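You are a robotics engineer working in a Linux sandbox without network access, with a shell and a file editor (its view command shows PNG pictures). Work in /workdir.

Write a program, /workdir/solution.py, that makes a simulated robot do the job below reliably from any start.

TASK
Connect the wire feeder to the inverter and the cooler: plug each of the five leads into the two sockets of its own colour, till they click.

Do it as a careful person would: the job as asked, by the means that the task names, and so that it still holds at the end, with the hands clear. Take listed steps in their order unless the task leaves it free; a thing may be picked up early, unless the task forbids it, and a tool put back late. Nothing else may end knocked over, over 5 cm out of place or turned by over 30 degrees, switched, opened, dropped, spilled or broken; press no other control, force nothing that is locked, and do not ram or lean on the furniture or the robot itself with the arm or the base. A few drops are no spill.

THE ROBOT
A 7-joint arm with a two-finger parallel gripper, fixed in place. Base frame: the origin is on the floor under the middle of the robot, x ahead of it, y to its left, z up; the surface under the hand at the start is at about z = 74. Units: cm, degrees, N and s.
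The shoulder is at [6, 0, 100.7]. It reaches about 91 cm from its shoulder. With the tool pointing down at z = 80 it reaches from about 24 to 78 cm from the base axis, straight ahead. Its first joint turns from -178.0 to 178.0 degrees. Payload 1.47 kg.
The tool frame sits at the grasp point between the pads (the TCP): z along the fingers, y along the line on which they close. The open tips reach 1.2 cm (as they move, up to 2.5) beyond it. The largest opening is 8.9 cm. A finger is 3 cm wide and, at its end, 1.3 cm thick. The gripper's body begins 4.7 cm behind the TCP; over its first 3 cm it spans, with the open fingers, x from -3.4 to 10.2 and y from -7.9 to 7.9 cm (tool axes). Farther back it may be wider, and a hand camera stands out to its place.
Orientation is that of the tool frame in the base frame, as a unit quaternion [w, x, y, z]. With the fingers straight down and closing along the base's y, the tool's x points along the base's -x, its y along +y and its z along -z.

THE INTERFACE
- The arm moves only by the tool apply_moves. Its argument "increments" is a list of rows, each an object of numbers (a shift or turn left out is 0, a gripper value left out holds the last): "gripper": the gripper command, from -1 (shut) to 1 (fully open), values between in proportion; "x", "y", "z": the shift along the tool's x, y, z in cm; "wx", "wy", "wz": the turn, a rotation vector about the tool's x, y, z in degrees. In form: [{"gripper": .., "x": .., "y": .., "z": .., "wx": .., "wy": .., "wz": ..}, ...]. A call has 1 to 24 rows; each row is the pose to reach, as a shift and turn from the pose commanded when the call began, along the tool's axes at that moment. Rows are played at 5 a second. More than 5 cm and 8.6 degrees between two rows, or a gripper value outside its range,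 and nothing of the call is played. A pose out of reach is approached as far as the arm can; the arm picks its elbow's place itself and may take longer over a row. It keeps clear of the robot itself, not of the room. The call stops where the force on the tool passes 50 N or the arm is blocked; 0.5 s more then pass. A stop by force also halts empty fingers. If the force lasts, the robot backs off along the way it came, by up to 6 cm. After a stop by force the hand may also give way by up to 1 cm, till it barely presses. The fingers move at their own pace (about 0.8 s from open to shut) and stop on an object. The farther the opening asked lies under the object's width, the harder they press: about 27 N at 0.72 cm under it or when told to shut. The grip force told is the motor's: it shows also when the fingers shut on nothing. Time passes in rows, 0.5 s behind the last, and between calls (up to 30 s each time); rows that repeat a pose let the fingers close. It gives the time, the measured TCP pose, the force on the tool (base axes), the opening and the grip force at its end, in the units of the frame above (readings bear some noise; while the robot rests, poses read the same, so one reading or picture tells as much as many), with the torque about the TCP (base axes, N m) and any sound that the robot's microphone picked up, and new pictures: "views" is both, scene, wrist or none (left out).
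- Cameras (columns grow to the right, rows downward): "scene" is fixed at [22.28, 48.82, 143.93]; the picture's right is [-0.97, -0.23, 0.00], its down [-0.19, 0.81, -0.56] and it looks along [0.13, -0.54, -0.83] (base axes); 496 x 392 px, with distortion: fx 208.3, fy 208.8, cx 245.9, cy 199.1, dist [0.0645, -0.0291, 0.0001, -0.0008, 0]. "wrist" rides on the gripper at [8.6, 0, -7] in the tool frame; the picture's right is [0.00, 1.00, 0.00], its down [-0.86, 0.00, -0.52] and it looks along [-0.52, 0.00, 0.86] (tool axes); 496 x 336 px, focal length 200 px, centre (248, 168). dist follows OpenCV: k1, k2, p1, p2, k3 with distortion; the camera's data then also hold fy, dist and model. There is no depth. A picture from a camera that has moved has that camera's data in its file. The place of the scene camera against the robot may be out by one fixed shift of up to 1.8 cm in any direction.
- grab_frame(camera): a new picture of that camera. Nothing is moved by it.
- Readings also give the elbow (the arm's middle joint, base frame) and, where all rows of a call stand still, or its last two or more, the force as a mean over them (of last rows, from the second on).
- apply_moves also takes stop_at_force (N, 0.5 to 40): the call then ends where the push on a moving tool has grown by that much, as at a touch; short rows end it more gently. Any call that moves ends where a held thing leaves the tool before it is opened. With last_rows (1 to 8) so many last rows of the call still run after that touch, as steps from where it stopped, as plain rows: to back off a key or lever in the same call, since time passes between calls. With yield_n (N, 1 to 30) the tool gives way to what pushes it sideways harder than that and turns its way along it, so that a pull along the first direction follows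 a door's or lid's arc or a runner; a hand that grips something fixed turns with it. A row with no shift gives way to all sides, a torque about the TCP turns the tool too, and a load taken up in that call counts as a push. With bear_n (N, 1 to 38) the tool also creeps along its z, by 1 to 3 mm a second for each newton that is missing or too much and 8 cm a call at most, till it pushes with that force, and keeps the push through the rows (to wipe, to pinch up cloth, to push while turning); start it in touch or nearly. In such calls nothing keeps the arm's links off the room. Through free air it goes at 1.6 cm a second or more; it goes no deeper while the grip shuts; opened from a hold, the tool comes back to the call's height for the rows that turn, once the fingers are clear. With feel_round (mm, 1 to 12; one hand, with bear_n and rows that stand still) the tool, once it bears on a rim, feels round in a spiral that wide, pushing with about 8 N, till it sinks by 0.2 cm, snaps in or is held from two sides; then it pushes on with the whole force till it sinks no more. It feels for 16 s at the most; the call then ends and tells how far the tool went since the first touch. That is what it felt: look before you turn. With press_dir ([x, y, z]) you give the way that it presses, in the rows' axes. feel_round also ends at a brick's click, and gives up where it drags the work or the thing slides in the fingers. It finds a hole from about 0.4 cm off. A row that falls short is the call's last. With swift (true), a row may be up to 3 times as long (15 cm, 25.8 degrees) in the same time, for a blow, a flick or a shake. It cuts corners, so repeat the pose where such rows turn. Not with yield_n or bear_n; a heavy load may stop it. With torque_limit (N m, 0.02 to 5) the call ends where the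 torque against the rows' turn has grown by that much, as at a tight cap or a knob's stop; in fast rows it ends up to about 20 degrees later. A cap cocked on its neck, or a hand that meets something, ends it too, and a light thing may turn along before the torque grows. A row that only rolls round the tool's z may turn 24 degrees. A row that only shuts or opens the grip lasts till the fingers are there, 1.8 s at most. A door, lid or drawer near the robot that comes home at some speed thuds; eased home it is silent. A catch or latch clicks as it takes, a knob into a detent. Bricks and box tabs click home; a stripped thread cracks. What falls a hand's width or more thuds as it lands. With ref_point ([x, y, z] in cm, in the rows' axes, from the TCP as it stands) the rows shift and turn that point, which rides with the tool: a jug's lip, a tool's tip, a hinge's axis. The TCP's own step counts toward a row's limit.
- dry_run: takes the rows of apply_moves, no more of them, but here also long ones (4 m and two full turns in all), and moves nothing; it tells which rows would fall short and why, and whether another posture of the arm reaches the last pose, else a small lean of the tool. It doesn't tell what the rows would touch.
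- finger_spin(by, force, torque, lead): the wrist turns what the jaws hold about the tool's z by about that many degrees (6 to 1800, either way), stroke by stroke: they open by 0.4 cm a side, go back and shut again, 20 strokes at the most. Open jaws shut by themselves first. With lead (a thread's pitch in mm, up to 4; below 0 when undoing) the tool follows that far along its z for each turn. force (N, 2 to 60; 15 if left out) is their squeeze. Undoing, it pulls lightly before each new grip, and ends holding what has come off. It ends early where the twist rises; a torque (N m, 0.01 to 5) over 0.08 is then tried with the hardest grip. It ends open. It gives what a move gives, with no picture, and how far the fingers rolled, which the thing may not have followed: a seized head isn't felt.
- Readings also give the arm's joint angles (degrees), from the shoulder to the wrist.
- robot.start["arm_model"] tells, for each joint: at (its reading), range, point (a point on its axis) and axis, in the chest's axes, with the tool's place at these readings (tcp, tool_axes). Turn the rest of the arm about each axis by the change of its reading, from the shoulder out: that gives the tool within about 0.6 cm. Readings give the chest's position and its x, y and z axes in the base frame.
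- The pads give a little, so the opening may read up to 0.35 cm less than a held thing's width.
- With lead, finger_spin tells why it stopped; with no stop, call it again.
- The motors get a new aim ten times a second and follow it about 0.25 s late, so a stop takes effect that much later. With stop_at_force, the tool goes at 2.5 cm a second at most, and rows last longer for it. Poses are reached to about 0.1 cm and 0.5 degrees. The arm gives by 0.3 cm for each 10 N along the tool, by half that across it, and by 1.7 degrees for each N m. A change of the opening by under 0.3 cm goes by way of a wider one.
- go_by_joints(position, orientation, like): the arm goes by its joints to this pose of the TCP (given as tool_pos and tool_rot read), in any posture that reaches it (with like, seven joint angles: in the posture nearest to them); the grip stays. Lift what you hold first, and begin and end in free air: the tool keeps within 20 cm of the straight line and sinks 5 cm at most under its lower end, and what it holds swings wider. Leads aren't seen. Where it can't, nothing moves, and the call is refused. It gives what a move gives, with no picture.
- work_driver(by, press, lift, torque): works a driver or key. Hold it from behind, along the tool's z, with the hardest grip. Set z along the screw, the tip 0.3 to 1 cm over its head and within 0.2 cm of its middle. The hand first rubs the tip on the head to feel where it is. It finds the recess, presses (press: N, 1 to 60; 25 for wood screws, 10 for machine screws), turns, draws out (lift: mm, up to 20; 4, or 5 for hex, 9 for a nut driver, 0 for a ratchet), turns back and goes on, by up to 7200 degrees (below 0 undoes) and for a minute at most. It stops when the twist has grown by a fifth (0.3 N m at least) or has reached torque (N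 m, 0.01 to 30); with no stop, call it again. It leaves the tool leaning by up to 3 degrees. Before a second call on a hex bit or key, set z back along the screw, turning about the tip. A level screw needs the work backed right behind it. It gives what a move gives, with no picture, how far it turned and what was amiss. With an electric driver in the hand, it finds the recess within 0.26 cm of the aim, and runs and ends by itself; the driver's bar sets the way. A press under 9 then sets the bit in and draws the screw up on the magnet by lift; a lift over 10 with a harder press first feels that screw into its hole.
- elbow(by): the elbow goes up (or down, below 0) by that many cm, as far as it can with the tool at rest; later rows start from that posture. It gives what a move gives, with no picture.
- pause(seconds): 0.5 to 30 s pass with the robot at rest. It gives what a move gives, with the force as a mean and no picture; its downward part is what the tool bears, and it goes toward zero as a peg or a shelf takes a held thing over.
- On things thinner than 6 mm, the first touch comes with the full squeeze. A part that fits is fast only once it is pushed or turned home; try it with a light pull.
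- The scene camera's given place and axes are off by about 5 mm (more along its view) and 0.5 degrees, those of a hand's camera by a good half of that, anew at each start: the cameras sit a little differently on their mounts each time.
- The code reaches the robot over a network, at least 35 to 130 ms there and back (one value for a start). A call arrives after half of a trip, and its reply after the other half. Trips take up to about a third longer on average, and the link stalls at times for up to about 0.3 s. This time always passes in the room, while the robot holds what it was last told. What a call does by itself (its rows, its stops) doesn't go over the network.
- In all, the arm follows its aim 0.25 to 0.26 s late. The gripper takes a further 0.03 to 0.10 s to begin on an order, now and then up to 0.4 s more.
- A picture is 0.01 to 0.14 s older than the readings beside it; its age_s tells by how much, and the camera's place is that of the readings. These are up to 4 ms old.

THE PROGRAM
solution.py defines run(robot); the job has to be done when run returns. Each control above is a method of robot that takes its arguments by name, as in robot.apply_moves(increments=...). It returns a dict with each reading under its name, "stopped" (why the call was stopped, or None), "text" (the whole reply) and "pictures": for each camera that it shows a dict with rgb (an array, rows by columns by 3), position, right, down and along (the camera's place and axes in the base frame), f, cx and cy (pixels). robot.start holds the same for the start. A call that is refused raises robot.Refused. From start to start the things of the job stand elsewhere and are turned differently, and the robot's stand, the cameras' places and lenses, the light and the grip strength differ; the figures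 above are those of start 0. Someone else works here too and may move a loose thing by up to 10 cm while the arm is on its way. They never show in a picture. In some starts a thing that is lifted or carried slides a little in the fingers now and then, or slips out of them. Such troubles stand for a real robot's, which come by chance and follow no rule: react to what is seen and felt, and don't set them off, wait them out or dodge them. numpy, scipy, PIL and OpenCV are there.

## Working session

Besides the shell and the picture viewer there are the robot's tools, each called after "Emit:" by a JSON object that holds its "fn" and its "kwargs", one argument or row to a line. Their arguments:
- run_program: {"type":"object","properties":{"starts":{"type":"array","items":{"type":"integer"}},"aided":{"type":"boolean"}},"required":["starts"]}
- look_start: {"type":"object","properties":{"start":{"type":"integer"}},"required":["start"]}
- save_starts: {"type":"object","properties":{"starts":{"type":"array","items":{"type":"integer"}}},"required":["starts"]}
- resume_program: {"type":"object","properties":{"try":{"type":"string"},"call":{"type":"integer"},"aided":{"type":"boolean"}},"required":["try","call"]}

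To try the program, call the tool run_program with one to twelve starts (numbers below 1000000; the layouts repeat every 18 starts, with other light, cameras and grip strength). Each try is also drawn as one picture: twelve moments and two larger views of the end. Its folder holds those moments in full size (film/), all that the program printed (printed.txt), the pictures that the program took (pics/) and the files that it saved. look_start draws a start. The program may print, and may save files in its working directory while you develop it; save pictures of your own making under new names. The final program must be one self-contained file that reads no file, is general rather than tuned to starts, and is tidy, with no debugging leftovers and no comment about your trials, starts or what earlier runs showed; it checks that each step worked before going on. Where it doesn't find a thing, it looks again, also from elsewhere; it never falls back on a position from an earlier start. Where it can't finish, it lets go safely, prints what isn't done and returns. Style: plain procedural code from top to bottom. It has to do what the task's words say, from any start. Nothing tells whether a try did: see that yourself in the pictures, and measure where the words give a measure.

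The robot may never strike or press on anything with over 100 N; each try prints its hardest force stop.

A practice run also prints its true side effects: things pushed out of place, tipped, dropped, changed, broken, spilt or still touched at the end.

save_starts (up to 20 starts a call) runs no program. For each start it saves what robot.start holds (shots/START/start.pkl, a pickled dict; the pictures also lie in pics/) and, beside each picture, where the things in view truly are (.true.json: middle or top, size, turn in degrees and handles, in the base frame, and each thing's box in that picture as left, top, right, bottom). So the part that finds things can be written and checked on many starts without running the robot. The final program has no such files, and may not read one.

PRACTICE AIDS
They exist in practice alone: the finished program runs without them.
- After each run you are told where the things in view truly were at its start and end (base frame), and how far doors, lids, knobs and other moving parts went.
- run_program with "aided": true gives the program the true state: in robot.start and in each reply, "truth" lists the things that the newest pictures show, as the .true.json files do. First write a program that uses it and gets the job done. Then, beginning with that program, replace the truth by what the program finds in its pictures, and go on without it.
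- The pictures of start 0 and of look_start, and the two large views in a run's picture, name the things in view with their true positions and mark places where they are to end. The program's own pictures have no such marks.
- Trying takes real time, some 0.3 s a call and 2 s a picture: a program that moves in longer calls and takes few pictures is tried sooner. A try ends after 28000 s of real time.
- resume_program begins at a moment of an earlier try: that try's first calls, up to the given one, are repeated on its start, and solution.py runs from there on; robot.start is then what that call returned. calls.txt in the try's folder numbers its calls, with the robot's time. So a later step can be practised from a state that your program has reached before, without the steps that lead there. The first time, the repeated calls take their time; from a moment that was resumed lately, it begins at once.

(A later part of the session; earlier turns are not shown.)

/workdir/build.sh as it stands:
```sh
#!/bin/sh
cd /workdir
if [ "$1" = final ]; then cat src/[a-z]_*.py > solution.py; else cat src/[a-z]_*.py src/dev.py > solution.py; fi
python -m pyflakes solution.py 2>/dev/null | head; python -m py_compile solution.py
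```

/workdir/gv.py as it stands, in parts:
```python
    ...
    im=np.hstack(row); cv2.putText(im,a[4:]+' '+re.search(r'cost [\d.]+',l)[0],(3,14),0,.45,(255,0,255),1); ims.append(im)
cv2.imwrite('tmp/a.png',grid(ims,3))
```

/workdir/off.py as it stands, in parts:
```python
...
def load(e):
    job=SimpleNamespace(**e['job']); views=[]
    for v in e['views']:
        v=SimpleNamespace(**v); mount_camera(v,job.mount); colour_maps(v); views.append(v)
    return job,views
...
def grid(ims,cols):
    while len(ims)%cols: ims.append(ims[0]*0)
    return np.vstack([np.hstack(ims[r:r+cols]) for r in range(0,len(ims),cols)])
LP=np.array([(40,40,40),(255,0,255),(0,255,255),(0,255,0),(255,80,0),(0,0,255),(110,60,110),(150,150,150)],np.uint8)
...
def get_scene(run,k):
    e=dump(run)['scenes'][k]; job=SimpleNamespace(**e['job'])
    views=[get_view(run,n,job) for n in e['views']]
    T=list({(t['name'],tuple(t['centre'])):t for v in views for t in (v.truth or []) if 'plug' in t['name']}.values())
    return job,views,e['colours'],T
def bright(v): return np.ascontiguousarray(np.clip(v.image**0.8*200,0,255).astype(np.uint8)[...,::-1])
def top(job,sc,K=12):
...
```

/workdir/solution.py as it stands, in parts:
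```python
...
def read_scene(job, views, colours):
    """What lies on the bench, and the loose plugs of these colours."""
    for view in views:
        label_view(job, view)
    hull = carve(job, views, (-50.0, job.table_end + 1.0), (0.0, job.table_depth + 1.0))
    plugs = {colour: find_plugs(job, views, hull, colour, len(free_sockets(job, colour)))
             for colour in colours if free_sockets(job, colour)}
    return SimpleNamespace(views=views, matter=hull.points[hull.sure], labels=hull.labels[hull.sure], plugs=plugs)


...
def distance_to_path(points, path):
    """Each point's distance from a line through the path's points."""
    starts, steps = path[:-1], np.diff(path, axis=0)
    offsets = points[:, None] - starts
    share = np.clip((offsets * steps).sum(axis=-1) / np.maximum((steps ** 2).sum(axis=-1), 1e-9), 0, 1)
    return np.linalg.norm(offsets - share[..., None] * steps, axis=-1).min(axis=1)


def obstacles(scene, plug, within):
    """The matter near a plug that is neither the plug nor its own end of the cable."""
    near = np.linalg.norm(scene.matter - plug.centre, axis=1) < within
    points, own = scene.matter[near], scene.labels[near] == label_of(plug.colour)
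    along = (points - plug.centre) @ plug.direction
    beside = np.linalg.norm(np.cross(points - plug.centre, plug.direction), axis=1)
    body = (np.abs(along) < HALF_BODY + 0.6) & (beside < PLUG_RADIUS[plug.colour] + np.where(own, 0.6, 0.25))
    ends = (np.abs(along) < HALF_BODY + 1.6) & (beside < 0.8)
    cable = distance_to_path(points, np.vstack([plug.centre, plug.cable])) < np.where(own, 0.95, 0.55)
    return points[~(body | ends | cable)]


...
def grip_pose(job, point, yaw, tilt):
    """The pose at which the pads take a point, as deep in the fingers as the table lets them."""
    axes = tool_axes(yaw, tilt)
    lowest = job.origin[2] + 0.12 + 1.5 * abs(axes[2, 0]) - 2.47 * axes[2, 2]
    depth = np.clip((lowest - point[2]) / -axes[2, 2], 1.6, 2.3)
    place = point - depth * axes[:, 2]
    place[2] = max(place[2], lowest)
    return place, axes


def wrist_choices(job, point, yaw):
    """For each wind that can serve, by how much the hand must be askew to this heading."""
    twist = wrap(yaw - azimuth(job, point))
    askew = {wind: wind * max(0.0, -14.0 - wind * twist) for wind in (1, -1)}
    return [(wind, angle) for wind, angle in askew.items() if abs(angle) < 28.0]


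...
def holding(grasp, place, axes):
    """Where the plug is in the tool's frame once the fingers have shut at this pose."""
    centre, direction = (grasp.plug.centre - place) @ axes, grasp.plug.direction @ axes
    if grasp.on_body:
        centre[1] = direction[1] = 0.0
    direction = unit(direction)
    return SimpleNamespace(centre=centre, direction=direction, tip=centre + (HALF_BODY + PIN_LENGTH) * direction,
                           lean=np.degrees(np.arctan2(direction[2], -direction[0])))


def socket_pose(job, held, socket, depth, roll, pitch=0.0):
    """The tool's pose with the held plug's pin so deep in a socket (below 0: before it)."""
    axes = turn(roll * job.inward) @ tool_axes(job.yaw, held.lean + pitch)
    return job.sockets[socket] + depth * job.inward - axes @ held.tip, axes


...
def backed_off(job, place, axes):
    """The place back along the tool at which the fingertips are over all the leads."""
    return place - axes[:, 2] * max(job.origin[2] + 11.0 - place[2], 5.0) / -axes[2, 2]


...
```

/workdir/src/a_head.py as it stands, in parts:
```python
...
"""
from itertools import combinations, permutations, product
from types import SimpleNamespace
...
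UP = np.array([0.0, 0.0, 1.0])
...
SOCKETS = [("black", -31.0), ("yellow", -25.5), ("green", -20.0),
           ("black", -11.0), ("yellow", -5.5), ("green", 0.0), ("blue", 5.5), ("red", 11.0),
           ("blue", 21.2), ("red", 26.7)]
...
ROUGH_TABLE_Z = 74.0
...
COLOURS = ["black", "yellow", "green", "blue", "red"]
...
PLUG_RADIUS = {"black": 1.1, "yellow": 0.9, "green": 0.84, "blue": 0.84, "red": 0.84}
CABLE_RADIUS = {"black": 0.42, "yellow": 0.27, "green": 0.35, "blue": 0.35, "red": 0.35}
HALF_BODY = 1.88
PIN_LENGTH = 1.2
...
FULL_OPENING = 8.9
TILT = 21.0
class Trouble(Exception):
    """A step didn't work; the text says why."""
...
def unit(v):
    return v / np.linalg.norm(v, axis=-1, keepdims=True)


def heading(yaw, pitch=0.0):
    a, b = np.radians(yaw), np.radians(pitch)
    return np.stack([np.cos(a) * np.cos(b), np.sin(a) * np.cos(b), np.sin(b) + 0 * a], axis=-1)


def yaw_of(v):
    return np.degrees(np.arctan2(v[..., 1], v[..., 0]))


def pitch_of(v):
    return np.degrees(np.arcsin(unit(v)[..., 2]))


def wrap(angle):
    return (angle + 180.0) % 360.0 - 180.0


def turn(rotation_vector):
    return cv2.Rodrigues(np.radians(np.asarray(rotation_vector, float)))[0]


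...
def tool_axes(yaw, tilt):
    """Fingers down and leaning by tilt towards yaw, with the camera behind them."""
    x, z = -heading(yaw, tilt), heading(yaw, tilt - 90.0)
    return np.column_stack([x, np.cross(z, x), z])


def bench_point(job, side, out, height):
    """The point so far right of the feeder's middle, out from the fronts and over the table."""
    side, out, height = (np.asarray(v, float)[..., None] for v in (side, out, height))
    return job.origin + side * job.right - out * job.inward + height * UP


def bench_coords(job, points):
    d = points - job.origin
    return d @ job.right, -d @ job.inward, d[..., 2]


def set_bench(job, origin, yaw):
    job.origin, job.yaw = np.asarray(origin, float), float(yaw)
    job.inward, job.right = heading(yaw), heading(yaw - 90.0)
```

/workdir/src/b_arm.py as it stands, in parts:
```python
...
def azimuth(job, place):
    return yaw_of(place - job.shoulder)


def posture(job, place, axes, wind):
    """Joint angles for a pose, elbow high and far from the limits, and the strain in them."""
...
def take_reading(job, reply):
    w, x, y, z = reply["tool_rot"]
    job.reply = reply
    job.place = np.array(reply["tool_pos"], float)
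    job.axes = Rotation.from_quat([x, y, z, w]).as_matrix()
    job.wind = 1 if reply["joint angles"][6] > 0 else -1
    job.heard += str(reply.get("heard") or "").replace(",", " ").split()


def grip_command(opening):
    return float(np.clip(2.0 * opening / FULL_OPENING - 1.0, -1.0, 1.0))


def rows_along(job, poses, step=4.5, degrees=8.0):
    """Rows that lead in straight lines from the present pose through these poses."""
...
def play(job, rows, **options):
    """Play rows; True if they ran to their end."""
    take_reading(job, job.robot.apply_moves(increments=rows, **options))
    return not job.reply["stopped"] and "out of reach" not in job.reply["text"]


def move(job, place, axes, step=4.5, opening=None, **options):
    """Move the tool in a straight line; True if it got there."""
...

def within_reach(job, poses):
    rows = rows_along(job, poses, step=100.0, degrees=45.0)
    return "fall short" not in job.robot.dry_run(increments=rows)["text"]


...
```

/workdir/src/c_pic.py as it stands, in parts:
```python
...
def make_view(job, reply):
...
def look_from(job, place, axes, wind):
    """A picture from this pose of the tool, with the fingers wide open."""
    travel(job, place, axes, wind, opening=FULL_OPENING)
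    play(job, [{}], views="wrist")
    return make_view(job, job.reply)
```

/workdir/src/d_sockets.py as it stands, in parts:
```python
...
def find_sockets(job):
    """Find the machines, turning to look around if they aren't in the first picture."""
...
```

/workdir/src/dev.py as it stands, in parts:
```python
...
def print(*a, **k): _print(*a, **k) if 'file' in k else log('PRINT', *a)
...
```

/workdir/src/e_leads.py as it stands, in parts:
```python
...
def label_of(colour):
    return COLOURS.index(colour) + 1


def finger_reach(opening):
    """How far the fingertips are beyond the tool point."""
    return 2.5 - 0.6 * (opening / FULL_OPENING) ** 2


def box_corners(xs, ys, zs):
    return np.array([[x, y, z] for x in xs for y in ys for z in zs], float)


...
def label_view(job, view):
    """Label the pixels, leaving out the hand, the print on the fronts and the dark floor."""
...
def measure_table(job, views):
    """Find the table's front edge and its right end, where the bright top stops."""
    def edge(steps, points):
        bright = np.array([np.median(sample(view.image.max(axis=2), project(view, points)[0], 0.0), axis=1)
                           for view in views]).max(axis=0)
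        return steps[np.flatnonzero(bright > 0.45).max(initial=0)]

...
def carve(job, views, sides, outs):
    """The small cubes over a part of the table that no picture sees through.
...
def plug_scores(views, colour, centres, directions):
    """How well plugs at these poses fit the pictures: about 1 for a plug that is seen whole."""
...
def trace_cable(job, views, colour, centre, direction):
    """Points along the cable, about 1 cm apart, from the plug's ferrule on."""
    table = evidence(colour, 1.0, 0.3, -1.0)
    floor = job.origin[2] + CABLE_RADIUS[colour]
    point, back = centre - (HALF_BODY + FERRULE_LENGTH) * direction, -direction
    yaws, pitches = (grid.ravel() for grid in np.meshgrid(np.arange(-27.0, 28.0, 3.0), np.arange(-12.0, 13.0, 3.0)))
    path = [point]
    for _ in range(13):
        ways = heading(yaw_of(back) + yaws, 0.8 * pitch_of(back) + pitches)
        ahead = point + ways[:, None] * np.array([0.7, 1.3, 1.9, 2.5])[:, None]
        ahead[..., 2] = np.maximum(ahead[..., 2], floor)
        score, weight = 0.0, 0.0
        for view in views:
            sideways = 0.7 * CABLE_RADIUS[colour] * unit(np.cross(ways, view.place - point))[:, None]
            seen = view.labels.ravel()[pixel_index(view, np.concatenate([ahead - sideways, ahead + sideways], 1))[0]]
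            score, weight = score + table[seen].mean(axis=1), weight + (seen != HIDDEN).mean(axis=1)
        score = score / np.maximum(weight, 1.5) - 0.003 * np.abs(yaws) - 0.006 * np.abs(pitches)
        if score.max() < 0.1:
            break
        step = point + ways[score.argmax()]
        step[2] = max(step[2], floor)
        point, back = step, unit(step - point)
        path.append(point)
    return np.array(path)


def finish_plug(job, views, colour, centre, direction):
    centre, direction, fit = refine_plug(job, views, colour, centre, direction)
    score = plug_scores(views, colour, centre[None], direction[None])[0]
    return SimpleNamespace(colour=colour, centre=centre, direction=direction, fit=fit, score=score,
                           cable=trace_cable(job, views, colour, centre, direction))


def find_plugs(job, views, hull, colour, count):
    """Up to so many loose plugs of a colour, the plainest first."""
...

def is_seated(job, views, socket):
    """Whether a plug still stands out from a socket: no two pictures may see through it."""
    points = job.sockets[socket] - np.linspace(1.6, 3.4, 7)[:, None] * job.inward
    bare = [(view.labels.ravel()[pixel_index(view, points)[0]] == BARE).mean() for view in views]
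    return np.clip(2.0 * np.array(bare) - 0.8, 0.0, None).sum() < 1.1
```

View /workdir/runs/013_start11/film.png

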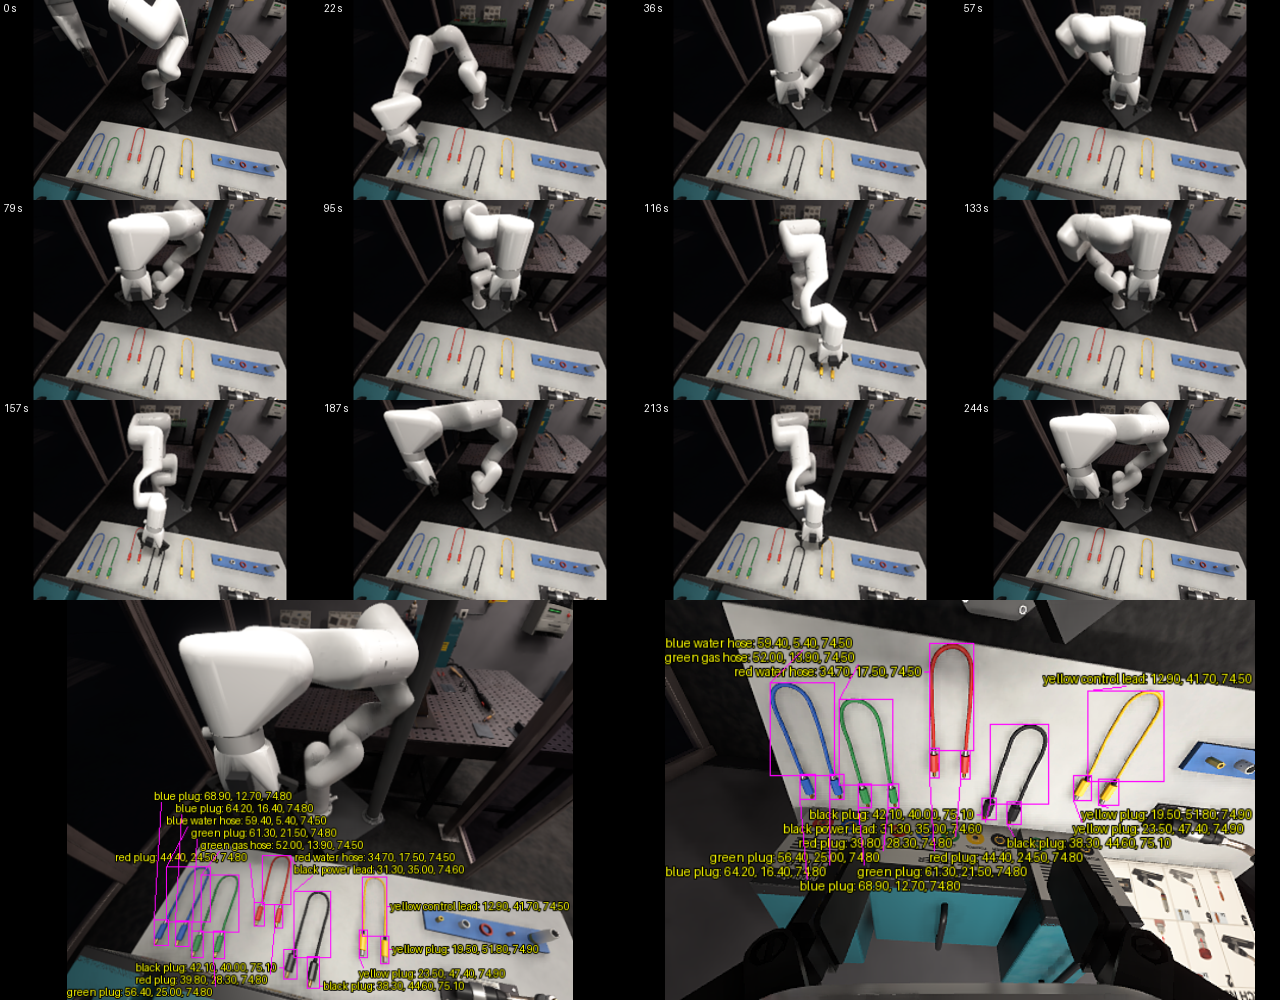

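```bash
cd /workdir && cp -r src src_011b && python - <<'EOF'
import re
p='src/b_arm.py'; s=open(p).read()
a=s.index('def within_reach'); 
s=s[:a]+'''def feel_along(job, place, axes, force):
    """Move gently, going on after a mere brush; True if the tool got there."""
    for _ in range(5):
        before = job.place
        if move(job, place, axes, step=2.0, stop_at_force=force):
            return True
        stuck = np.linalg.norm(job.place - before) < 0.25
        if job.reply["stopped"] and (stuck or lost_hold(job) or np.linalg.norm(job.force) > 1.3 * force):
            break
        if stuck:
            take_reading(job, job.robot.elbow(by=-4.0))
    return False


def lost_hold(job):
    return "left the tool" in str(job.reply["stopped"])


def within_reach(job, poses):
    rows = rows_along(job, poses, step=100.0, degrees=45.0)
    return "fall short" not in job.robot.dry_run(increments=rows)["text"]


def set_fingers(job, opening):
    play(job, [{"gripper": grip_command(opening)}])


def go_by_joints(job, place, axes, wind):
    """Go to a pose in an easy posture; False if the robot finds no way there."""
    x, y, z, w = Rotation.from_matrix(axes).as_quat()
    joints, _ = posture(job, place, axes, wind)
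    try:
        take_reading(job, job.robot.go_by_joints(
            position=place.tolist(), orientation=[float(v) for v in (w, x, y, z)], like=joints.tolist()))
    except job.robot.Refused:
        return False
    return True


def home_pose(job, toward, wind, radius=32.0, height=36.0):
    """A pose near the robot and higher than the machines."""
    place = job.shoulder + radius * heading(toward)
    place[2] = job.origin[2] + height
    return place, tool_axes(toward + 20.0 * wind, 5.0)


def rewind(job, toward, wind):
    """Sort out the arm's posture, high over the bench, for work in this direction."""
    here = azimuth(job, job.place)
    for here, there, radius, height in ((here, toward, 32, 36), (here, here, 40, 44),
                                        (job.yaw, job.yaw, 46, 44), (job.yaw - 20, job.yaw, 36, 40)):
        if not move(job, *home_pose(job, here, job.wind, radius, height)) and job.place[2] < job.origin[2] + 20.0:
            move(job, job.place + UP * (job.origin[2] + 24.0 - job.place[2]), job.axes)
        if go_by_joints(job, *home_pose(job, there, wind, radius, height), wind):
            if there != toward:
                move(job, *home_pose(job, toward, wind))
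            return
    raise Trouble("the arm can't change its posture")


def travel(job, place, axes, wind, **options):
    """Take the empty hand through free air to a pose, changing posture first if need be."""
    if wind != job.wind or not within_reach(job, [(place, axes)]):
        rewind(job, azimuth(job, place), wind)
    return move(job, place, axes, **options)


'''
s=s.replace('''    job.wind = 1 if reply["joint angles"][6] > 0 else -1
    job.heard += str(reply.get("heard") or "").replace(",", " ").split()
''','''    job.force = np.array(reply.get("mean force", reply["wrist_force"]), float)
    job.wind = 1 if reply["joint angles"][6] > 0 else -1
    job.heard.update(str(reply.get("heard") or "").replace(",", " ").split())
''')
open(p,'w').write(s)

p='src/e_leads.py'; s=open(p).read()
s=s.replace('return steps[np.flatnonzero(bright > 0.45).max(initial=0)]','return steps[np.flatnonzero(np.r_[bright[1:], 0.0] < 0.45)[0]]')
s=s.replace('for _ in range(13):\n        ways','for _ in range(18):\n        ways')
open(p,'w').write(s)
EOF
grep -n "mean force\|'mean" runs/011_start7/printed.txt | head -2; python - <<'EOF'
import pickle
d=pickle.load(open('/workdir/shots/0/start.pkl','rb')); print([k for k in d])
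EOF
grep -rn "mean force" --include=*.txt runs | head -3 | cut -c1-250
```

```text
['stopped', 'text', 'clock', 'tool_pos', 'tool_rot', 'wrist_force', 'torque', 'grip_width', 'grasp_force', 'joint angles', 'elbow', 'chest position', 'chest axes', 'pictures', 'arm_model']
runs/005_start4/printed.txt:3:shut 11.6 [52.29, -24.81, 76.83] F [1.1, -0.2, 2.6] w 1.68  {'mean force': [0.2, -0.74, 2.26]}
runs/005_start4/printed.txt:7:p 21.3 [55.62, -50.79, 80.91] F [-16.4, 10.8, -0.3] w 1.7  {'mean force': [-15.25, 8.87, 1.47]}
runs/005_start4/printed.txt:9:open 24.2 [55.34, -51.13, 81.06] F [-9.7, 3.8, 0.8] w 2.69  {'mean force': [-9.67, 5.79, 0.35]}
```

```bash
cd /workdir && cat > src/f_plan.py <<'EOF'
# ---------------------------------------------------------------- looking over the bench
# The views are given as side, out, height and tilt of the tool.

SURVEY = [(-24, 12, 21, -6), (-9, 21, 21, 8), (9, 11, 22, -8), (25, 20, 21, 5)]
SECOND_LOOK = [(-28, 20, 17, -5), (-16, 11, 17, -8), (0, 22, 17, 0), (15, 19, 17, -10), (29, 12, 17, -8)]
SOCKET_CHECK = [(side, 9, 18, 15) for side in (-27, -16, -3, 11, 24)]


def take_views(job, poses):
    """Labelled pictures from these poses, beginning at the end nearer to the hand."""
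    views = []
    if 2 * bench_coords(job, job.place)[0] > poses[0][0] + poses[-1][0]:
        poses = poses[::-1]
    for side, out, height, tilt in poses:
        place = bench_point(job, side, out, height)
        yaw = job.yaw + max(0.0, wrap(azimuth(job, place) - job.yaw))
        views.append(look_from(job, place, tool_axes(yaw, tilt), 1))
    if job.table_end is None:
        measure_table(job, views)
    for view in views:
        label_view(job, view)
    return views


def close_views(job, point):
    """Pictures of one spot from its left, the robot's side and its right."""
    side, out, _ = bench_coords(job, point)
    side, out = np.clip(side, -25.0, 28.0), np.clip(out, 10.0, 18.0)
    return take_views(job, [(side - 8, out + 1, 14, -4), (side, min(out + 6, 21), 13, 15), (side + 8, out + 1, 14, -4)])


def sockets_of(colour):
    return [k for k, (name, _) in enumerate(SOCKETS) if name == colour]


def free_sockets(job, colour):
    return [k for k in sockets_of(colour) if k not in job.plugged]


def read_scene(job, views, colours):
    """What lies on the bench, and the loose plugs of these colours."""
    hull = carve(job, views, (-50.0, job.table_end + 1.0), (0.0, job.table_depth + 1.0))
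    plugs = {colour: find_plugs(job, views, hull, colour, len(free_sockets(job, colour)))
             for colour in colours if free_sockets(job, colour)}
    return SimpleNamespace(views=views, matter=hull.points[hull.sure], labels=hull.labels[hull.sure], plugs=plugs)


# ---------------------------------------------------------------- planning grasps
# A cost of 1 is about as bad as a finger's edge brushing a cable, 10 as landing squarely on one.

def distance_to_path(points, path):
    """Each point's distance from a line through the path's points."""
    starts, steps = path[:-1], np.diff(path, axis=0)
    offsets = points[:, None] - starts
    share = np.clip((offsets * steps).sum(axis=-1) / np.maximum((steps ** 2).sum(axis=-1), 1e-9), 0, 1)
    return np.linalg.norm(offsets - share[..., None] * steps, axis=-1).min(axis=1)


def obstacles(scene, plug, within):
    """The matter near a plug that is neither the plug nor its own end of the cable."""
    near = np.linalg.norm(scene.matter - plug.centre, axis=1) < within
    points, own = scene.matter[near], scene.labels[near] == label_of(plug.colour)
    along = (points - plug.centre) @ plug.direction
    beside = np.linalg.norm(np.cross(points - plug.centre, plug.direction), axis=1)
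    body = (np.abs(along) < HALF_BODY + 0.6) & (beside < PLUG_RADIUS[plug.colour] + np.where(own, 0.6, 0.25))
    ends = (np.abs(along) < HALF_BODY + 1.6) & (beside < 0.8)
    cable = distance_to_path(points, np.vstack([plug.centre, plug.cable])) < np.where(own, 0.95, 0.55)
    return points[~(body | ends | cable)]


def hand_depths(points, place, axes, opening):
    """How deep points lie in the way of the fingers, and of the rest of the hand, as it comes down."""
    x, y, z = ((points - place) @ axes).T
    from_tip, beside = finger_reach(opening) - z, np.abs(y) - opening / 2.0
    fingers = np.minimum.reduce([1.7 - np.abs(x), 1.5 - beside, from_tip + 0.1])
    knuckles = np.minimum(1.9 - np.abs(x), np.interp(from_tip, (0, 2.5, 4.5, 7), (-3.5, 0, 2.8, 4)) - np.abs(beside))
    camera = np.minimum.reduce([x - 5.0, 10.6 - x, 3.0 - np.abs(y), -5.8 - z])
    return fingers, np.maximum(knuckles, camera)


def clash(points, place, axes, opening):
    """The cost of what is in the hand's way."""
    fingers, rest = hand_depths(points, place, axes, opening)
    return np.clip(fingers / 0.6, 0, 1).sum() / 3.0 + np.clip(rest / 0.6, 0, 1).sum() / 25.0


def hand_is_clear(job, place, axes, opening):
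    """Whether the hand keeps off the machines, the seated plugs and the things left of the leads."""
    wide = opening / 2.0 + 1.4
    corners = np.vstack([box_corners((-1.5, 1.5), (-wide, wide), (2.5,)), box_corners((-2, 2), (-7, 7), (-4.7,)),
                         box_corners((-3.4,), (-4.5, 4.5), (-4.7,)), box_corners((-5.5,), (-2, 2), (-8,)),
                         box_corners((10.2,), (-3, 3), (-6.3, -10)), box_corners((-6, 6), (-5, 5), (-25,))])
    side, out, height = bench_coords(job, place + corners @ axes.T)
    if out.min() < 0.3 or (side + 0.3 * height).min() < -42.5 or height[4:].min() < 1.5:
        return False
    seated = job.sockets[sorted(job.plugged), None] - np.array([[0.5], [1.7], [2.9]]) * job.inward
    return np.max(hand_depths(seated.reshape(-1, 3), place, axes, opening), initial=-9.0) < -1.2


def backed_off(job, place, axes):
    """The place back along the tool at which the fingertips are over all the leads."""
    height = place[..., 2:] - job.origin[2]
    return place - axes[:, 2] * np.maximum(11.0 - height, 5.0) / -axes[2, 2]


def cramp(job, place, axes):
    """The cost of having to fold the arm tightly on the way down to a pose."""
    wrist = backed_off(job, place, axes) - 27.0 * axes[:, 2] - job.shoulder
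    return np.maximum(22.5 - np.hypot(wrist[..., 0], wrist[..., 1]), 0.0) ** 2 / 2.0


def grip_pose(job, point, yaw, tilt):
    """The pose at which the pads take a point, as deep in the fingers as the table lets them."""
    axes = tool_axes(yaw, tilt)
    lowest = job.origin[2] + 0.12 + 1.5 * abs(axes[2, 0]) - 2.47 * axes[2, 2]
    depth = np.clip((lowest - point[2]) / -axes[2, 2], 1.6, 2.3)
    place = point - depth * axes[:, 2]
    place[2] = max(place[2], lowest)
    return place, axes


def wrist_choices(job, point, yaw):
    """For each wind that can serve, by how much the hand must be askew to this heading."""
    twist = wrap(yaw - azimuth(job, point))
    askew = {wind: wind * max(0.0, -14.0 - wind * twist) for wind in (1, -1)}
    return [(wind, angle) for wind, angle in askew.items() if abs(angle) < 28.0 and abs(twist) < 130.0]


def rate_grasp(job, points, point, yaw, tilt, **grasp):
    """A grasp at this point with its cost, which is endless where the hand has no room."""
    grasp = SimpleNamespace(**grasp)
    grasp.place, grasp.axes = grip_pose(job, point, yaw, tilt)
    grasp.cost += clash(points, grasp.place, grasp.axes, grasp.opening) + cramp(job, grasp.place, grasp.axes)
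    grasp.cost += 8.0 * sum(np.linalg.norm(grasp.place - failed) < 1.0 for failed in job.failed_grasps)
    if not hand_is_clear(job, grasp.place, grasp.axes, grasp.opening):
        grasp.cost = np.inf
    return grasp


def cheapest(choices):
    """The cheapest of these choices, as a list of one or none."""
    return sorted((choice for choice in choices if choice.cost < np.inf), key=lambda choice: choice.cost)[:1]


def plug_grasps(job, scene, plug, backs, leans, facings=(1,)):
    """The best way for each wind to grip a plug, so far behind its middle and leaning so much to it."""
    points, grasps, width = obstacles(scene, plug, 16.0), [], 2 * PLUG_RADIUS[plug.colour]
    for facing in facings:
        yaw, pitch = yaw_of(facing * plug.direction), pitch_of(facing * plug.direction)
        for wind, askew in wrist_choices(job, plug.centre, yaw):
            grasps += cheapest(
                rate_grasp(job, points, plug.centre - back * plug.direction + aside * heading(yaw + 90.0),
                           yaw + askew, lean + pitch, plug=plug, wind=wind, width=width, on_body=True,
                           opening=width + gap + abs(askew) / 15.0,
                           cost=(0.8 * (back - 0.6) ** 2 + 2 * abs(aside) + 2 * (1.1 - gap)
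                                 + abs(lean - leans[0]) / 15 + abs(askew) / 8))
                for back, lean, (gap, aside) in product(backs, leans, ((1.1, 0), (1.1, -0.25), (1.1, 0.25), (0.7, 0))))
    return grasps


def cable_grasps(job, scene, plug):
    """The best way to grip the cable at each point behind a plug."""
    points, grasps, width = obstacles(scene, plug, 32.0), [], 2 * CABLE_RADIUS[plug.colour]
    for k in range(1, len(plug.cable) - 2):
        backward = yaw_of(plug.cable[k + 1] - plug.cable[k - 1])
        grasps += cheapest(
            rate_grasp(job, points, plug.cable[k], yaw + askew, tilt, plug=plug, wind=wind, width=width,
                       on_body=False, opening=width + 1.3 + abs(askew) / 15.0, backward=backward,
                       cost=3.0 + 0.1 * k + abs(askew) / 4 + tilt / 12 + abs(wrap(yaw - job.yaw)) / 90)
            for yaw, tilt in product((backward, backward + 180.0), (0.0, 12.0))
            for wind, askew in wrist_choices(job, plug.cable[k], yaw))
    return grasps


def holding(grasp, place, axes):
    """Where the plug is in the tool's frame once the fingers have shut at this pose."""
    centre, direction = (grasp.plug.centre - place) @ axes, grasp.plug.direction @ axes
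    if grasp.on_body:
        centre[1] = direction[1] = 0.0
    direction = unit(direction)
    return SimpleNamespace(centre=centre, direction=direction, tip=centre + (HALF_BODY + PIN_LENGTH) * direction,
                           lean=np.degrees(np.arctan2(direction[2], -direction[0])))


def socket_pose(job, held, socket, depth, roll, pitch=0.0):
    """The tool's pose with the held plug's pin so deep in a socket (below 0: before it)."""
    axes = turn(roll * job.inward) @ tool_axes(job.yaw, held.lean + pitch)
    return job.sockets[socket] + depth * job.inward - axes @ held.tip, axes


def socket_roll(job, socket, wind):
    """The roll about the plug that keeps the last joint in range at a socket, and its cost."""
    twist = wind * wrap(job.yaw - azimuth(job, job.sockets[socket]))
    roll = np.clip(0.8 * (6.0 - twist), 0.0, 22.0)
    return wind * roll, roll / 10 + max(0.0, -16.0 - twist) / 3 if twist > -29.0 else np.inf


def plugging_grasp(job, scene, plug, socket):
    """The cheapest grasp with which a plug can go into a socket, as a list of one or none."""
    grasps = plug_grasps(job, scene, plug, (0.25, 0.6, 1.0, 1.5, 2.0), (TILT, TILT + 8))
    for grasp in grasps:
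        grasp.roll, cost = socket_roll(job, socket, grasp.wind)
        grasp.cost += cost
    return cheapest(grasps)


# ---------------------------------------------------------------- keeping clear of the loops
# A lead with both plugs in hangs over the table as a loop. A plug left under it is hard to get
# at, and one lifted up through it to a socket outside would tie the two leads together.

def loop_path(job, colour):
    """Roughly where a lead's loop hangs, seen from above."""
    left, right = (SOCKETS[k][1] for k in sockets_of(colour))
    angles = np.linspace(0.0, np.pi, 13)
    across = (1.0 - np.sign(np.cos(angles)) * np.abs(np.cos(angles)) ** 1.4) / 2.0
    return bench_point(job, left + (right - left) * np.r_[0, across, 1], np.r_[0, 3 + 16 * np.sin(angles), 0], 0.0)


def inside_loop(job, colour, points):
    left, right = (SOCKETS[k][1] for k in sockets_of(colour))
    side, out, _ = bench_coords(job, points)
    return np.abs(2 * side - left - right) < (right - left) * (1 - np.clip((out - 3) / 16, 0, 1) ** 2) ** 0.7


def closed_loops(job):
    return [colour for colour in COLOURS if not free_sockets(job, colour)]


def entangling(job, loops, socket, centres):
    """The cost of plugs for this socket lying inside these loops."""
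    cost = np.zeros(len(centres))
    for colour in loops:
        left, right = sockets_of(colour)
        cost = np.maximum(cost, inside_loop(job, colour, centres) * (1.5 if left < socket < right else 14.0))
    return cost


def hindrance(job, loops, socket, centres, directions):
    """The cost of plugs for this socket lying inside or under these loops."""
    cost = entangling(job, loops, socket, centres)
    for colour in loops:
        gap = distance_to_path((centres - 1.8 * directions)[:, :2], loop_path(job, colour)[:, :2])
        cost = np.maximum(cost, 12.0 * np.clip((4.8 - gap) / 2.0, 0, 1))
    return cost


def in_bounds(job, task, centres):
    """Whether a plug may be laid at these places: in view, and not pulling at its partner's socket."""
    side, out, _ = bench_coords(job, centres)
    fine = (side > -37.0) & (side < job.table_end - 3.0) & (out > 6.5) & (out < 25.0)
    for socket in job.plugged.intersection(sockets_of(task.plug.colour)):
        fine &= np.linalg.norm(centres - job.sockets[socket], axis=1) < 31.0
    return fine


def awkwardness(job, points, task, centre, yaw):
    """The cost of taking a plug to its socket from this place and heading."""
    near = points[np.abs(points - centre).max(axis=1) < 8.0]
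    place, axes = grip_pose(job, centre - heading(yaw), yaw, TILT)
    wrist = min((abs(askew) / 5 + socket_roll(job, task.socket, wind)[1]
                 for wind, askew in wrist_choices(job, centre, yaw)), default=np.inf)
    return (min(wrist, 8.0) + cramp(job, place, axes) + clash(near, place, axes, 5.0) / 2
            + clash(near, *grip_pose(job, centre + heading(yaw), yaw, 0.0), 0.0) / 2)


def best_move(job, scene, task, grasp):
    """Where best to take a plug with this grasp, as a list of one move or none.

    Held by its body the plug is lifted and may be turned. Held by its cable it is only drawn
    along the table, since turning would kink the cable.
    """
    plug, points = grasp.plug, obstacles(scene, grasp.plug, 45.0)
    held = holding(grasp, grasp.place, grasp.axes)
    if grasp.on_body:
        steps = np.arange(-18.0, 19.0, 1.5)
        turns = np.clip(wrap(job.yaw - yaw_of(plug.direction)) + np.array([-30, -15, 0, 15, 30]), -80, 80)
        ways = [(a * job.right + b * job.inward, angle) for a, b, angle in product(steps, steps, turns)]
    else:
        ways = [(length * heading(grasp.backward + aside), 0.0)
                for length, aside in product((3, 5, 7, 9, 11, 13), (-50, -25, 0, 25, 50))]
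    shifts, turns = (np.array(column) for column in zip(*ways))
    centres, yaws = plug.centre + shifts, yaw_of(plug.direction) + turns
    centres[:, 2] = job.origin[2] + PLUG_RADIUS[plug.colour]
    costs = (hindrance(job, closed_loops(job) + task.loops, task.socket, centres, heading(yaws))
             + np.abs(np.linalg.norm(shifts, axis=1) - 3.0) / 5 + np.abs(turns) / 60
             + np.abs(wrap(yaws - job.yaw)) / 30 + 30.0 * ~in_bounds(job, task, centres))
    for colour in closed_loops(job) if grasp.on_body else []:
        costs += 14.0 * (inside_loop(job, colour, centres) != inside_loop(job, colour, plug.centre))
    best = SimpleNamespace(cost=np.inf)
    for k in np.argsort(costs)[:600]:
        if grasp.cost + costs[k] >= best.cost:
            break
        axes = turn(turns[k] * UP) @ grasp.axes
        place = centres[k] - axes @ held.centre if grasp.on_body else grasp.place + shifts[k]
        twist = grasp.wind * wrap(yaw_of(axes[:, 1]) - 90.0 - azimuth(job, place))
        if twist > -20.0 and hand_is_clear(job, place, axes, grasp.opening):
            passed = (1.0,) if grasp.on_body else (0.25, 0.5, 0.75, 1.0)
            cost = (grasp.cost + costs[k] + awkwardness(job, points, task, centres[k], yaws[k])
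                    + cramp(job, place, axes)
                    + max(clash(points, grasp.place + part * (place - grasp.place) + (0.0 if grasp.on_body else 1.2) * UP,
                                axes, grasp.opening) for part in passed) / 2)
            if cost < best.cost:
                best = SimpleNamespace(cost=cost, grasp=grasp, place=place, axes=axes)
    return cheapest([best])


def possible_moves(job, scene, task):
    """Ways to move a plug to a better spot, the best first."""
    grasps = plug_grasps(job, scene, task.plug, (-1.0, -0.4, 0.2, 0.8, 1.5), (0.0, -14.0, TILT), (1, -1))
    grasps += cable_grasps(job, scene, task.plug)
    return sorted((move for grasp in grasps if grasp.cost < 25.0 for move in best_move(job, scene, task, grasp)),
                  key=lambda move: move.cost)


# ---------------------------------------------------------------- choosing what to do next

def pair_up(job, scene, colour):
    """A lead's loose plugs as tasks, each with its socket and the cost of taking it across its partner."""
    plugs, sockets = scene.plugs[colour], free_sockets(job, colour)
    if len(plugs) < 2:
        return [SimpleNamespace(plug=plug, socket=min(sockets, key=lambda k: np.linalg.norm(job.sockets[k] - plug.centre)),
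                                cost=6.0 * (len(sockets) - 1), loops=[]) for plug in plugs]
    length = min(12, *(len(plug.cable) for plug in plugs))
    rightward = np.cross(plugs[0].direction + plugs[1].direction, UP)
    left, right = sorted(plugs, key=lambda plug: plug.cable[length - 1] @ rightward)
    crossing = (SOCKETS[sockets[0]][1] - bench_coords(job, right.centre)[0],
                bench_coords(job, left.centre)[0] - SOCKETS[sockets[1]][1])
    return [SimpleNamespace(plug=plug, socket=socket, cost=np.clip(6.0 + gap, 0.0, 12.0), loops=[])
            for plug, socket, gap in zip((left, right), sockets, crossing)]


def choose_task(job, scene):
    """The next plug to deal with, or None. If its task names loops, it is to be moved out of their way.

    The leads are done in the order that leaves the fewest plugs to be moved.
    """
    tasks = [task for colour in scene.plugs for task in pair_up(job, scene, colour)]
    colours = [colour for colour in COLOURS if scene.plugs.get(colour)]
    if not tasks:
        return None
    spots = bench_point(job, *np.mgrid[-36:36:1.5, 7:25:1.5].reshape(2, -1), 1.0)
    cramped = cramp(job, spots - job.inward + 2.0 * UP, tool_axes(job.yaw, TILT))
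    for task in tasks:
        plug = task.plug
        task.cost += min([15.0] + [grasp.cost for grasp in plugging_grasp(job, scene, plug, task.socket)])
        effort = (3.5 + job.moves[plug.colour] + np.linalg.norm(spots - plug.centre, axis=1) / 4
                  + cramped + 30.0 * ~in_bounds(job, task, spots))
        here, there = ({colour: hindrance(job, [colour], task.socket, centres, directions) for colour in COLOURS}
                       for centres, directions in ((plug.centre[None], plug.direction), (spots, job.inward)))
        task.staying, task.leaving = {(): 0.0}, {(): np.inf}
        for count in range(1, len(colours)):
            for loops in combinations(sorted(colours), count):
                task.staying[loops] = max(here[colour][0] for colour in loops)
                task.leaving[loops] = (effort + np.max([there[c] for c in closed_loops(job) + list(loops)], axis=0)).min()

    def earlier(order, task):
        return tuple(sorted(order[:order.index(task.plug.colour)]))

    def order_cost(order):
        return (min(task.cost for task in tasks if task.plug.colour == order[0]) / 2.0 + 2.0 * job.setbacks[order[0]]
                - 5.0 * (len(free_sockets(job, order[0])) == 1) + 0.3 * COLOURS.index(order[0])
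                + sum(min(task.staying[earlier(order, task)], task.leaving[earlier(order, task)]) for task in tasks))

    order = min(permutations(colours), key=order_cost)
    in_the_way = [task for task in tasks if task.plug.colour != order[0] and task.staying[order[:1]] > 3.0
                  and task.leaving[earlier(order, task)] < task.staying[earlier(order, task)]]
    for task in in_the_way:
        task.loops = list(earlier(order, task))
    return min(in_the_way or [task for task in tasks if task.plug.colour == order[0]], key=lambda task: task.cost)


EOF
cat > src/g_work.py <<'EOF'
# ---------------------------------------------------------------- handling the plugs

CARRY_HEIGHT = 8.0


def over_bench(job, place, out, height):
    """A place, moved away from the fronts and up to be at least so far out and so high."""
    side, now_out, now_height = bench_coords(job, place)
    return bench_point(job, side, max(out, now_out), max(height, now_height))


def relax(job):
    """Give way until the tool hardly presses."""
    for _ in range(4):
        play(job, [{}] * 2)
        if np.linalg.norm(job.force) < 4.0:
            return
        play(job, rows_along(job, [(job.place + 0.03 * job.force, job.axes)]))


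def withdraw(job, place):
    """Raise the empty hand; if a loop has caught on it, give that slack and try again."""
    for _ in range(4):
        if feel_along(job, place, job.axes, 5.0) or not job.reply["stopped"]:
            return
        slack = 3.0 * unit(job.force * (1, 1, 0) + 1e-6)
        feel_along(job, over_bench(job, job.place + slack - 5.0 * UP, 7.0, 6.0), job.axes, 5.0)
        place = np.r_[job.place[:2], place[2]]


def let_go(job, opening):
    """Open the fingers so far, lift them off the lead, open them wide and take the hand away."""
    relax(job)
    set_fingers(job, opening)
    withdraw(job, backed_off(job, job.place, job.axes))
    set_fingers(job, FULL_OPENING)
    withdraw(job, over_bench(job, job.place, 12.0, 17.0))


def approach(job, grasp, later_poses):
    """Bring the hand over a grasp, in a posture that reaches it and these poses; False if none does."""
    hover = backed_off(job, grasp.place, grasp.axes)
    above = over_bench(job, hover, 12.0, 13.0)
    poses = [(hover, grasp.axes), (grasp.place, grasp.axes)] + later_poses
    for second_try in (False, True):
        rewind(job, azimuth(job, above), grasp.wind)
        if second_try:
            go_by_joints(job, over_bench(job, hover, 20.0, 26.0), grasp.axes, grasp.wind)
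        move(job, above, grasp.axes)
        if within_reach(job, poses):
            break
    else:
        return False
    move(job, hover, grasp.axes)
    play(job, [{}], views="wrist")
    view, plug = make_view(job, job.reply), grasp.plug
    label_view(job, view)
    if plug_scores([view], plug.colour, plug.centre[None], plug.direction[None])[0] < -0.15:
        move(job, above, grasp.axes)
        raise Trouble("it is no longer where it was")
    return True


def take(job, grasp):
    """Go down and grip; gives how the plug is held and whether firmly enough to plug it in."""
    set_fingers(job, grasp.opening)
    feel_along(job, grasp.place, grasp.axes, 6.0)
    short = (grasp.place - job.place) @ grasp.axes[:, 2]
    if short < 0.9:
        if short > 0.3:
            move(job, job.place - 0.15 * job.axes[:, 2], job.axes)
        set_fingers(job, 0.0)
        play(job, [{}] * 2)
    width = job.reply["grip_width"]
    if short >= 0.9 or not 0.4 * grasp.width < width < grasp.width + 0.5:
        let_go(job, grasp.opening)
        job.failed_grasps.append(grasp.place)
        raise Trouble(f"no grip: the fingers stopped {short:.1f} cm short and {width:.1f} cm apart")
    return holding(grasp, job.place, job.axes), grasp.on_body and short < 0.45 and abs(width - grasp.width) < 0.3


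def carry(job, grasp, poses, force=6.5):
    """Take the held lead through these poses; False if it snags."""
    width = job.reply["grip_width"]
    for place, axes in poses:
        arrived = feel_along(job, place, axes, force)
        if job.reply["grip_width"] < width - 0.4 or lost_hold(job):
            let_go(job, grasp.opening)
            raise Trouble("it slipped out of the fingers")
        if not arrived:
            return False
    return True


def lifted(job, place, axes, held, height=CARRY_HEIGHT):
    """This pose of the tool, raised to carry the held plug at this height."""
    return over_bench(job, place, 7.0, height - (axes @ held.centre)[2]), axes


def way_to_spot(job, scene, move_, place, axes):
    """The poses from this one up, over what lies in between, and down to the end of a move."""
    grasp = move_.grasp
    if not grasp.on_body:
        return [(place + 1.2 * UP, axes), (move_.place + 1.2 * UP, axes), (move_.place, axes)]
    points = obstacles(scene, grasp.plug, 45.0)
    passed = points[distance_to_path(points[:, :2], np.array([place, move_.place])[:, :2]) < 4.5]
    height = np.clip(passed[:, 2].max(initial=0.0) - job.origin[2] + 2.0, 3.0, CARRY_HEIGHT)
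    held = holding(grasp, grasp.place, grasp.axes)
    return [lifted(job, place, axes, held, height), lifted(job, move_.place, move_.axes, held, height),
            (move_.place, move_.axes)]


def lay_down(job, scene, move_):
    """Take the held plug to the end of a move and let it go; if it snags, lay it down there."""
    poses = way_to_spot(job, scene, move_, job.place, job.axes)
    place, axes = poses.pop()
    if not carry(job, move_.grasp, poses, force=5.0):
        place, axes = np.r_[job.place[:2], place[2]], job.axes
    carry(job, move_.grasp, [(place, axes)], force=4.0)
    let_go(job, move_.grasp.width + 2.2)


def push_home(job, grasp, held, socket):
    """Push the pin into the socket, feeling round for the hole; True once it has clicked."""
    for pitch, spiral in ((-1.0, 6.0), (-7.0, 9.0), (6.0, 9.0)):
        if not carry(job, grasp, [socket_pose(job, held, socket, -0.6, grasp.roll, pitch)], force=8.0):
            if not job.reply["stopped"]:
                break
            relax(job)
        job.heard.discard("snap")
        play(job, [{}] * 5, bear_n=22.0, feel_round=spiral, press_dir=(job.inward @ job.axes).tolist())
        if "snap" in job.heard:
            return True
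        relax(job)
        move(job, job.place - 1.8 * job.inward, job.axes, step=1.0)
    return False


def plug_in(job, scene, task, grasp):
    """Take a plug to its socket and click it in; False if the arm doesn't reach all the way."""
    socket, held = task.socket, holding(grasp, grasp.place, grasp.axes)
    before_socket = lifted(job, *socket_pose(job, held, socket, -3.5, grasp.roll), held)
    way = [lifted(job, grasp.place, grasp.axes, held), before_socket]
    if np.linalg.norm(grasp.plug.centre - job.sockets[socket]) < 3.5:
        way = []
    if not approach(job, grasp, way + [socket_pose(job, held, socket, 2.0, grasp.roll)]):
        return False
    held, firm = take(job, grasp)
    if not firm:
        job.failed_grasps.append(grasp.place)
        why = "the grip is poor"
    elif not carry(job, grasp, way + [socket_pose(job, held, socket, -1.5, grasp.roll)]):
        why = "the lead is held back on the way"
    elif not push_home(job, grasp, held, socket):
        why = "it doesn't click"
    else:
        job.plugged.add(socket)
        let_go(job, grasp.width + 1.2)
        return True
    back = SimpleNamespace(grasp=grasp, place=grasp.place, axes=grasp.axes)
    lay_down(job, scene, (best_move(job, scene, task, grasp) + [back])[0])
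    raise Trouble(why)


def move_plug(job, scene, task):
    """Move a plug to where it is out of the way and easy to take up."""
    job.moves[task.plug.colour] += 1
    for move_ in possible_moves(job, scene, task)[:3]:
        grasp = move_.grasp
        if approach(job, grasp, way_to_spot(job, scene, move_, grasp.place, grasp.axes)):
            take(job, grasp)
            return lay_down(job, scene, move_)
    raise Trouble("the hand can't get at it")


def work_on(job, views, task):
    """Look closely at a plug, then plug it in or, if it lies badly, move it."""
    colour = task.plug.colour
    scene = read_scene(job, views + close_views(job, task.plug.centre), [colour])
    again = [plug for plug in scene.plugs[colour] if np.linalg.norm(plug.centre - task.plug.centre) < 2.0]
    if not again:
        raise Trouble("it isn't there at a closer look")
    task.plug = again[0]
    if not task.loops:
        tangle = entangling(job, closed_loops(job), task.socket, task.plug.centre[None])[0]
        for grasp in plugging_grasp(job, scene, task.plug, task.socket):
            if grasp.cost + tangle < 7.0 + 3.0 * job.put_off[colour] and plug_in(job, scene, task, grasp):
                job.setbacks[colour] = job.put_off[colour] = 0
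                return
        job.put_off[colour] += 1
    move_plug(job, scene, task)


def check_sockets(job):
    """Look at every socket. Strike off those whose plugs are out, and push home any that is half in."""
    job.heard.discard("pop")
    views = take_views(job, SOCKET_CHECK)
    for socket, (colour, _) in enumerate(SOCKETS):
        plug = plug_at_socket(job, views, socket)
        if socket in job.plugged and (plug is None or bench_coords(job, plug.centre)[1] > HALF_BODY + 0.7):
            print(f"A {colour} plug has come out of its socket.")
            job.plugged.remove(socket)
        if plug and socket not in job.plugged:
            scene, task = read_scene(job, views, []), SimpleNamespace(plug=plug, socket=socket, loops=[])
            for grasp in plugging_grasp(job, scene, plug, socket):
                plug_in(job, scene, task, grasp)


EOF
cat > src/h_main.py <<'EOF'
# ---------------------------------------------------------------- the job

MOST_ROUNDS = 24


def survey(job, count):
    """What lies on the bench; if plugs are missing, looked at again from elsewhere."""
    scene = read_scene(job, take_views(job, SURVEY), COLOURS)
    if sum(map(len, scene.plugs.values())) + len(job.plugged) < len(SOCKETS):
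        poses = np.add(SECOND_LOOK, (2.0 * (count % 3 - 1), 0, count % 2, 0))
        scene = read_scene(job, scene.views + take_views(job, poses), COLOURS)
    return scene


def connect_leads(job):
    """Look, deal with one plug, and look again, until all are seen to be in."""
    task = True
    for count in range(MOST_ROUNDS):
        try:
            if "pop" in job.heard or task is None or len(job.plugged) == len(SOCKETS):
                check_sockets(job)
                if len(job.plugged) == len(SOCKETS) and "pop" not in job.heard:
                    return
            scene = survey(job, count)
            task = choose_task(job, scene)
            if task is None:
                raise Trouble("no loose plug is in sight")
            job.setbacks[task.plug.colour] += 1
            work_on(job, scene.views, task)
            job.setbacks[task.plug.colour] = max(job.setbacks[task.plug.colour] - 1, 0)
        except Trouble as trouble:
            print(f"Going on after a setback: {trouble}.")


def run(robot):
    job = SimpleNamespace(robot=robot, arm=robot.start["arm_model"], chest=np.array(robot.start["chest position"]),
                          mount=np.zeros(6), heard=set(), plugged=set(), table_end=None, failed_grasps=[],
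                          setbacks=Counter(), put_off=Counter(), moves=Counter())
    job.shoulder = job.chest + job.arm["point"][0]
    set_bench(job, ROUGH_TABLE_Z * UP, 0.0)
    take_reading(job, robot.start)
    try:
        find_sockets(job)
        connect_leads(job)
    except Trouble as trouble:
        print(f"Stopping: {trouble}.")
    missing = [SOCKETS[k][0] for k in range(len(SOCKETS)) if k not in job.plugged]
    print("Not plugged in: " + ", ".join(missing) + "." if missing else "All ten plugs clicked in.")
EOF
python - <<'EOF'
p='/workdir/src/a_head.py'; s=open(p).read()
s=s.replace('from itertools import','from collections import Counter\nfrom itertools import'); open(p,'w').write(s)
p='/workdir/src/e_leads.py'; s=open(p).read()
a=s.index('def is_seated')
s=s[:a]+'''def plug_at_socket(job, views, socket):
    """The plug that stands out from a socket, or None."""
    colour = SOCKETS[socket][0]
    centres = job.sockets[socket] - np.arange(HALF_BODY, HALF_BODY + PIN_LENGTH, 0.2)[:, None] * job.inward
    scores = plug_scores(views, colour, centres, np.tile(job.inward, (len(centres), 1)))
    plug = finish_plug(job, views, colour, centres[scores.argmax()], job.inward)
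    off_axis = np.linalg.norm(np.cross(plug.centre - job.sockets[socket], job.inward))
    return plug if plug.score > 0.25 and off_axis < 0.8 else None


'''
open(p,'w').write(s)
p='/workdir/off.py'; s=open(p).read()
s=s.replace('''    T=list({''','''    for k in ('setbacks','put_off','moves'):
        if not isinstance(getattr(job,k,None),Counter): setattr(job,k,Counter())
    if job.table_end>45: measure_table(job,views)
    for v in views: label_view(job,v)
    T=list({''')
open(p,'w').write(s)
EOF
cat > pv.py <<'EOF'
# pv.py run:scene ... -> the planner's choice on top views
from off import *
ims=[]
for a in sys.argv[1:]:
    run,k=a.split(':'); job,views,cols,T=get_scene(run,int(k)); K=6
    sc=read_scene(job,views,COLOURS); im=top(job,sc,K); t0=time.time()
    px=lambda p:np.stack([(bench_coords(job,p)[0]+46)*K,bench_coords(job,p)[1]*K],-1).astype(np.int32)
    for c in COLOURS: cv2.polylines(im,[px(loop_path(job,c))],False,tuple(int(x*.45) for x in LP[label_of(c)]),1)
    task=choose_task(job,sc); txt='none'
    if task:
        g=plugging_grasp(job,sc,task.plug,task.socket); txt='%s->%d %s g%.0f'%(task.plug.colour[:4],task.socket,''.join(c[0] if c!='black' else 'k' for c in task.loops),g[0].cost if g else 99)
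        cv2.circle(im,tuple(px(task.plug.centre)),14,(0,160,255),2)
        if task.loops or not g or g[0].cost+entangling(job,closed_loops(job),task.socket,task.plug.centre[None])[0]>7:
            ms=possible_moves(job,sc,task)
            if ms:
                m=ms[0]; h=holding(m.grasp,m.grasp.place,m.grasp.axes); c=m.place+m.axes@h.centre; d=m.axes@h.direction
                cv2.arrowedLine(im,tuple(px(c-1.9*d)),tuple(px(c+3*d)),(0,160,255),2); cv2.line(im,tuple(px(m.grasp.place)),tuple(px(m.place)),(255,255,0),1)
                txt+=' move %.0f/%.0f %s'%(m.grasp.cost,m.cost,'body' if m.grasp.on_body else 'cable')
    cv2.putText(im,a[4:]+' r%.0f '%bench_coords(job,job.shoulder)[0]+txt+' %.0fs'%(time.time()-t0),(5,198),0,.42,(255,255,255),1); ims.append(im)
cv2.imwrite('tmp/a.png',grid(ims,3))
EOF
./build.sh final; OMP_NUM_THREADS=1 python pv.py $(for k in 0 1 2 3 4 5 7 9 11 14 16 17; do echo 011_start$k:0; done) 011_start7:34 011_start0:32 011_start2:26
```

```text
(no output)
```

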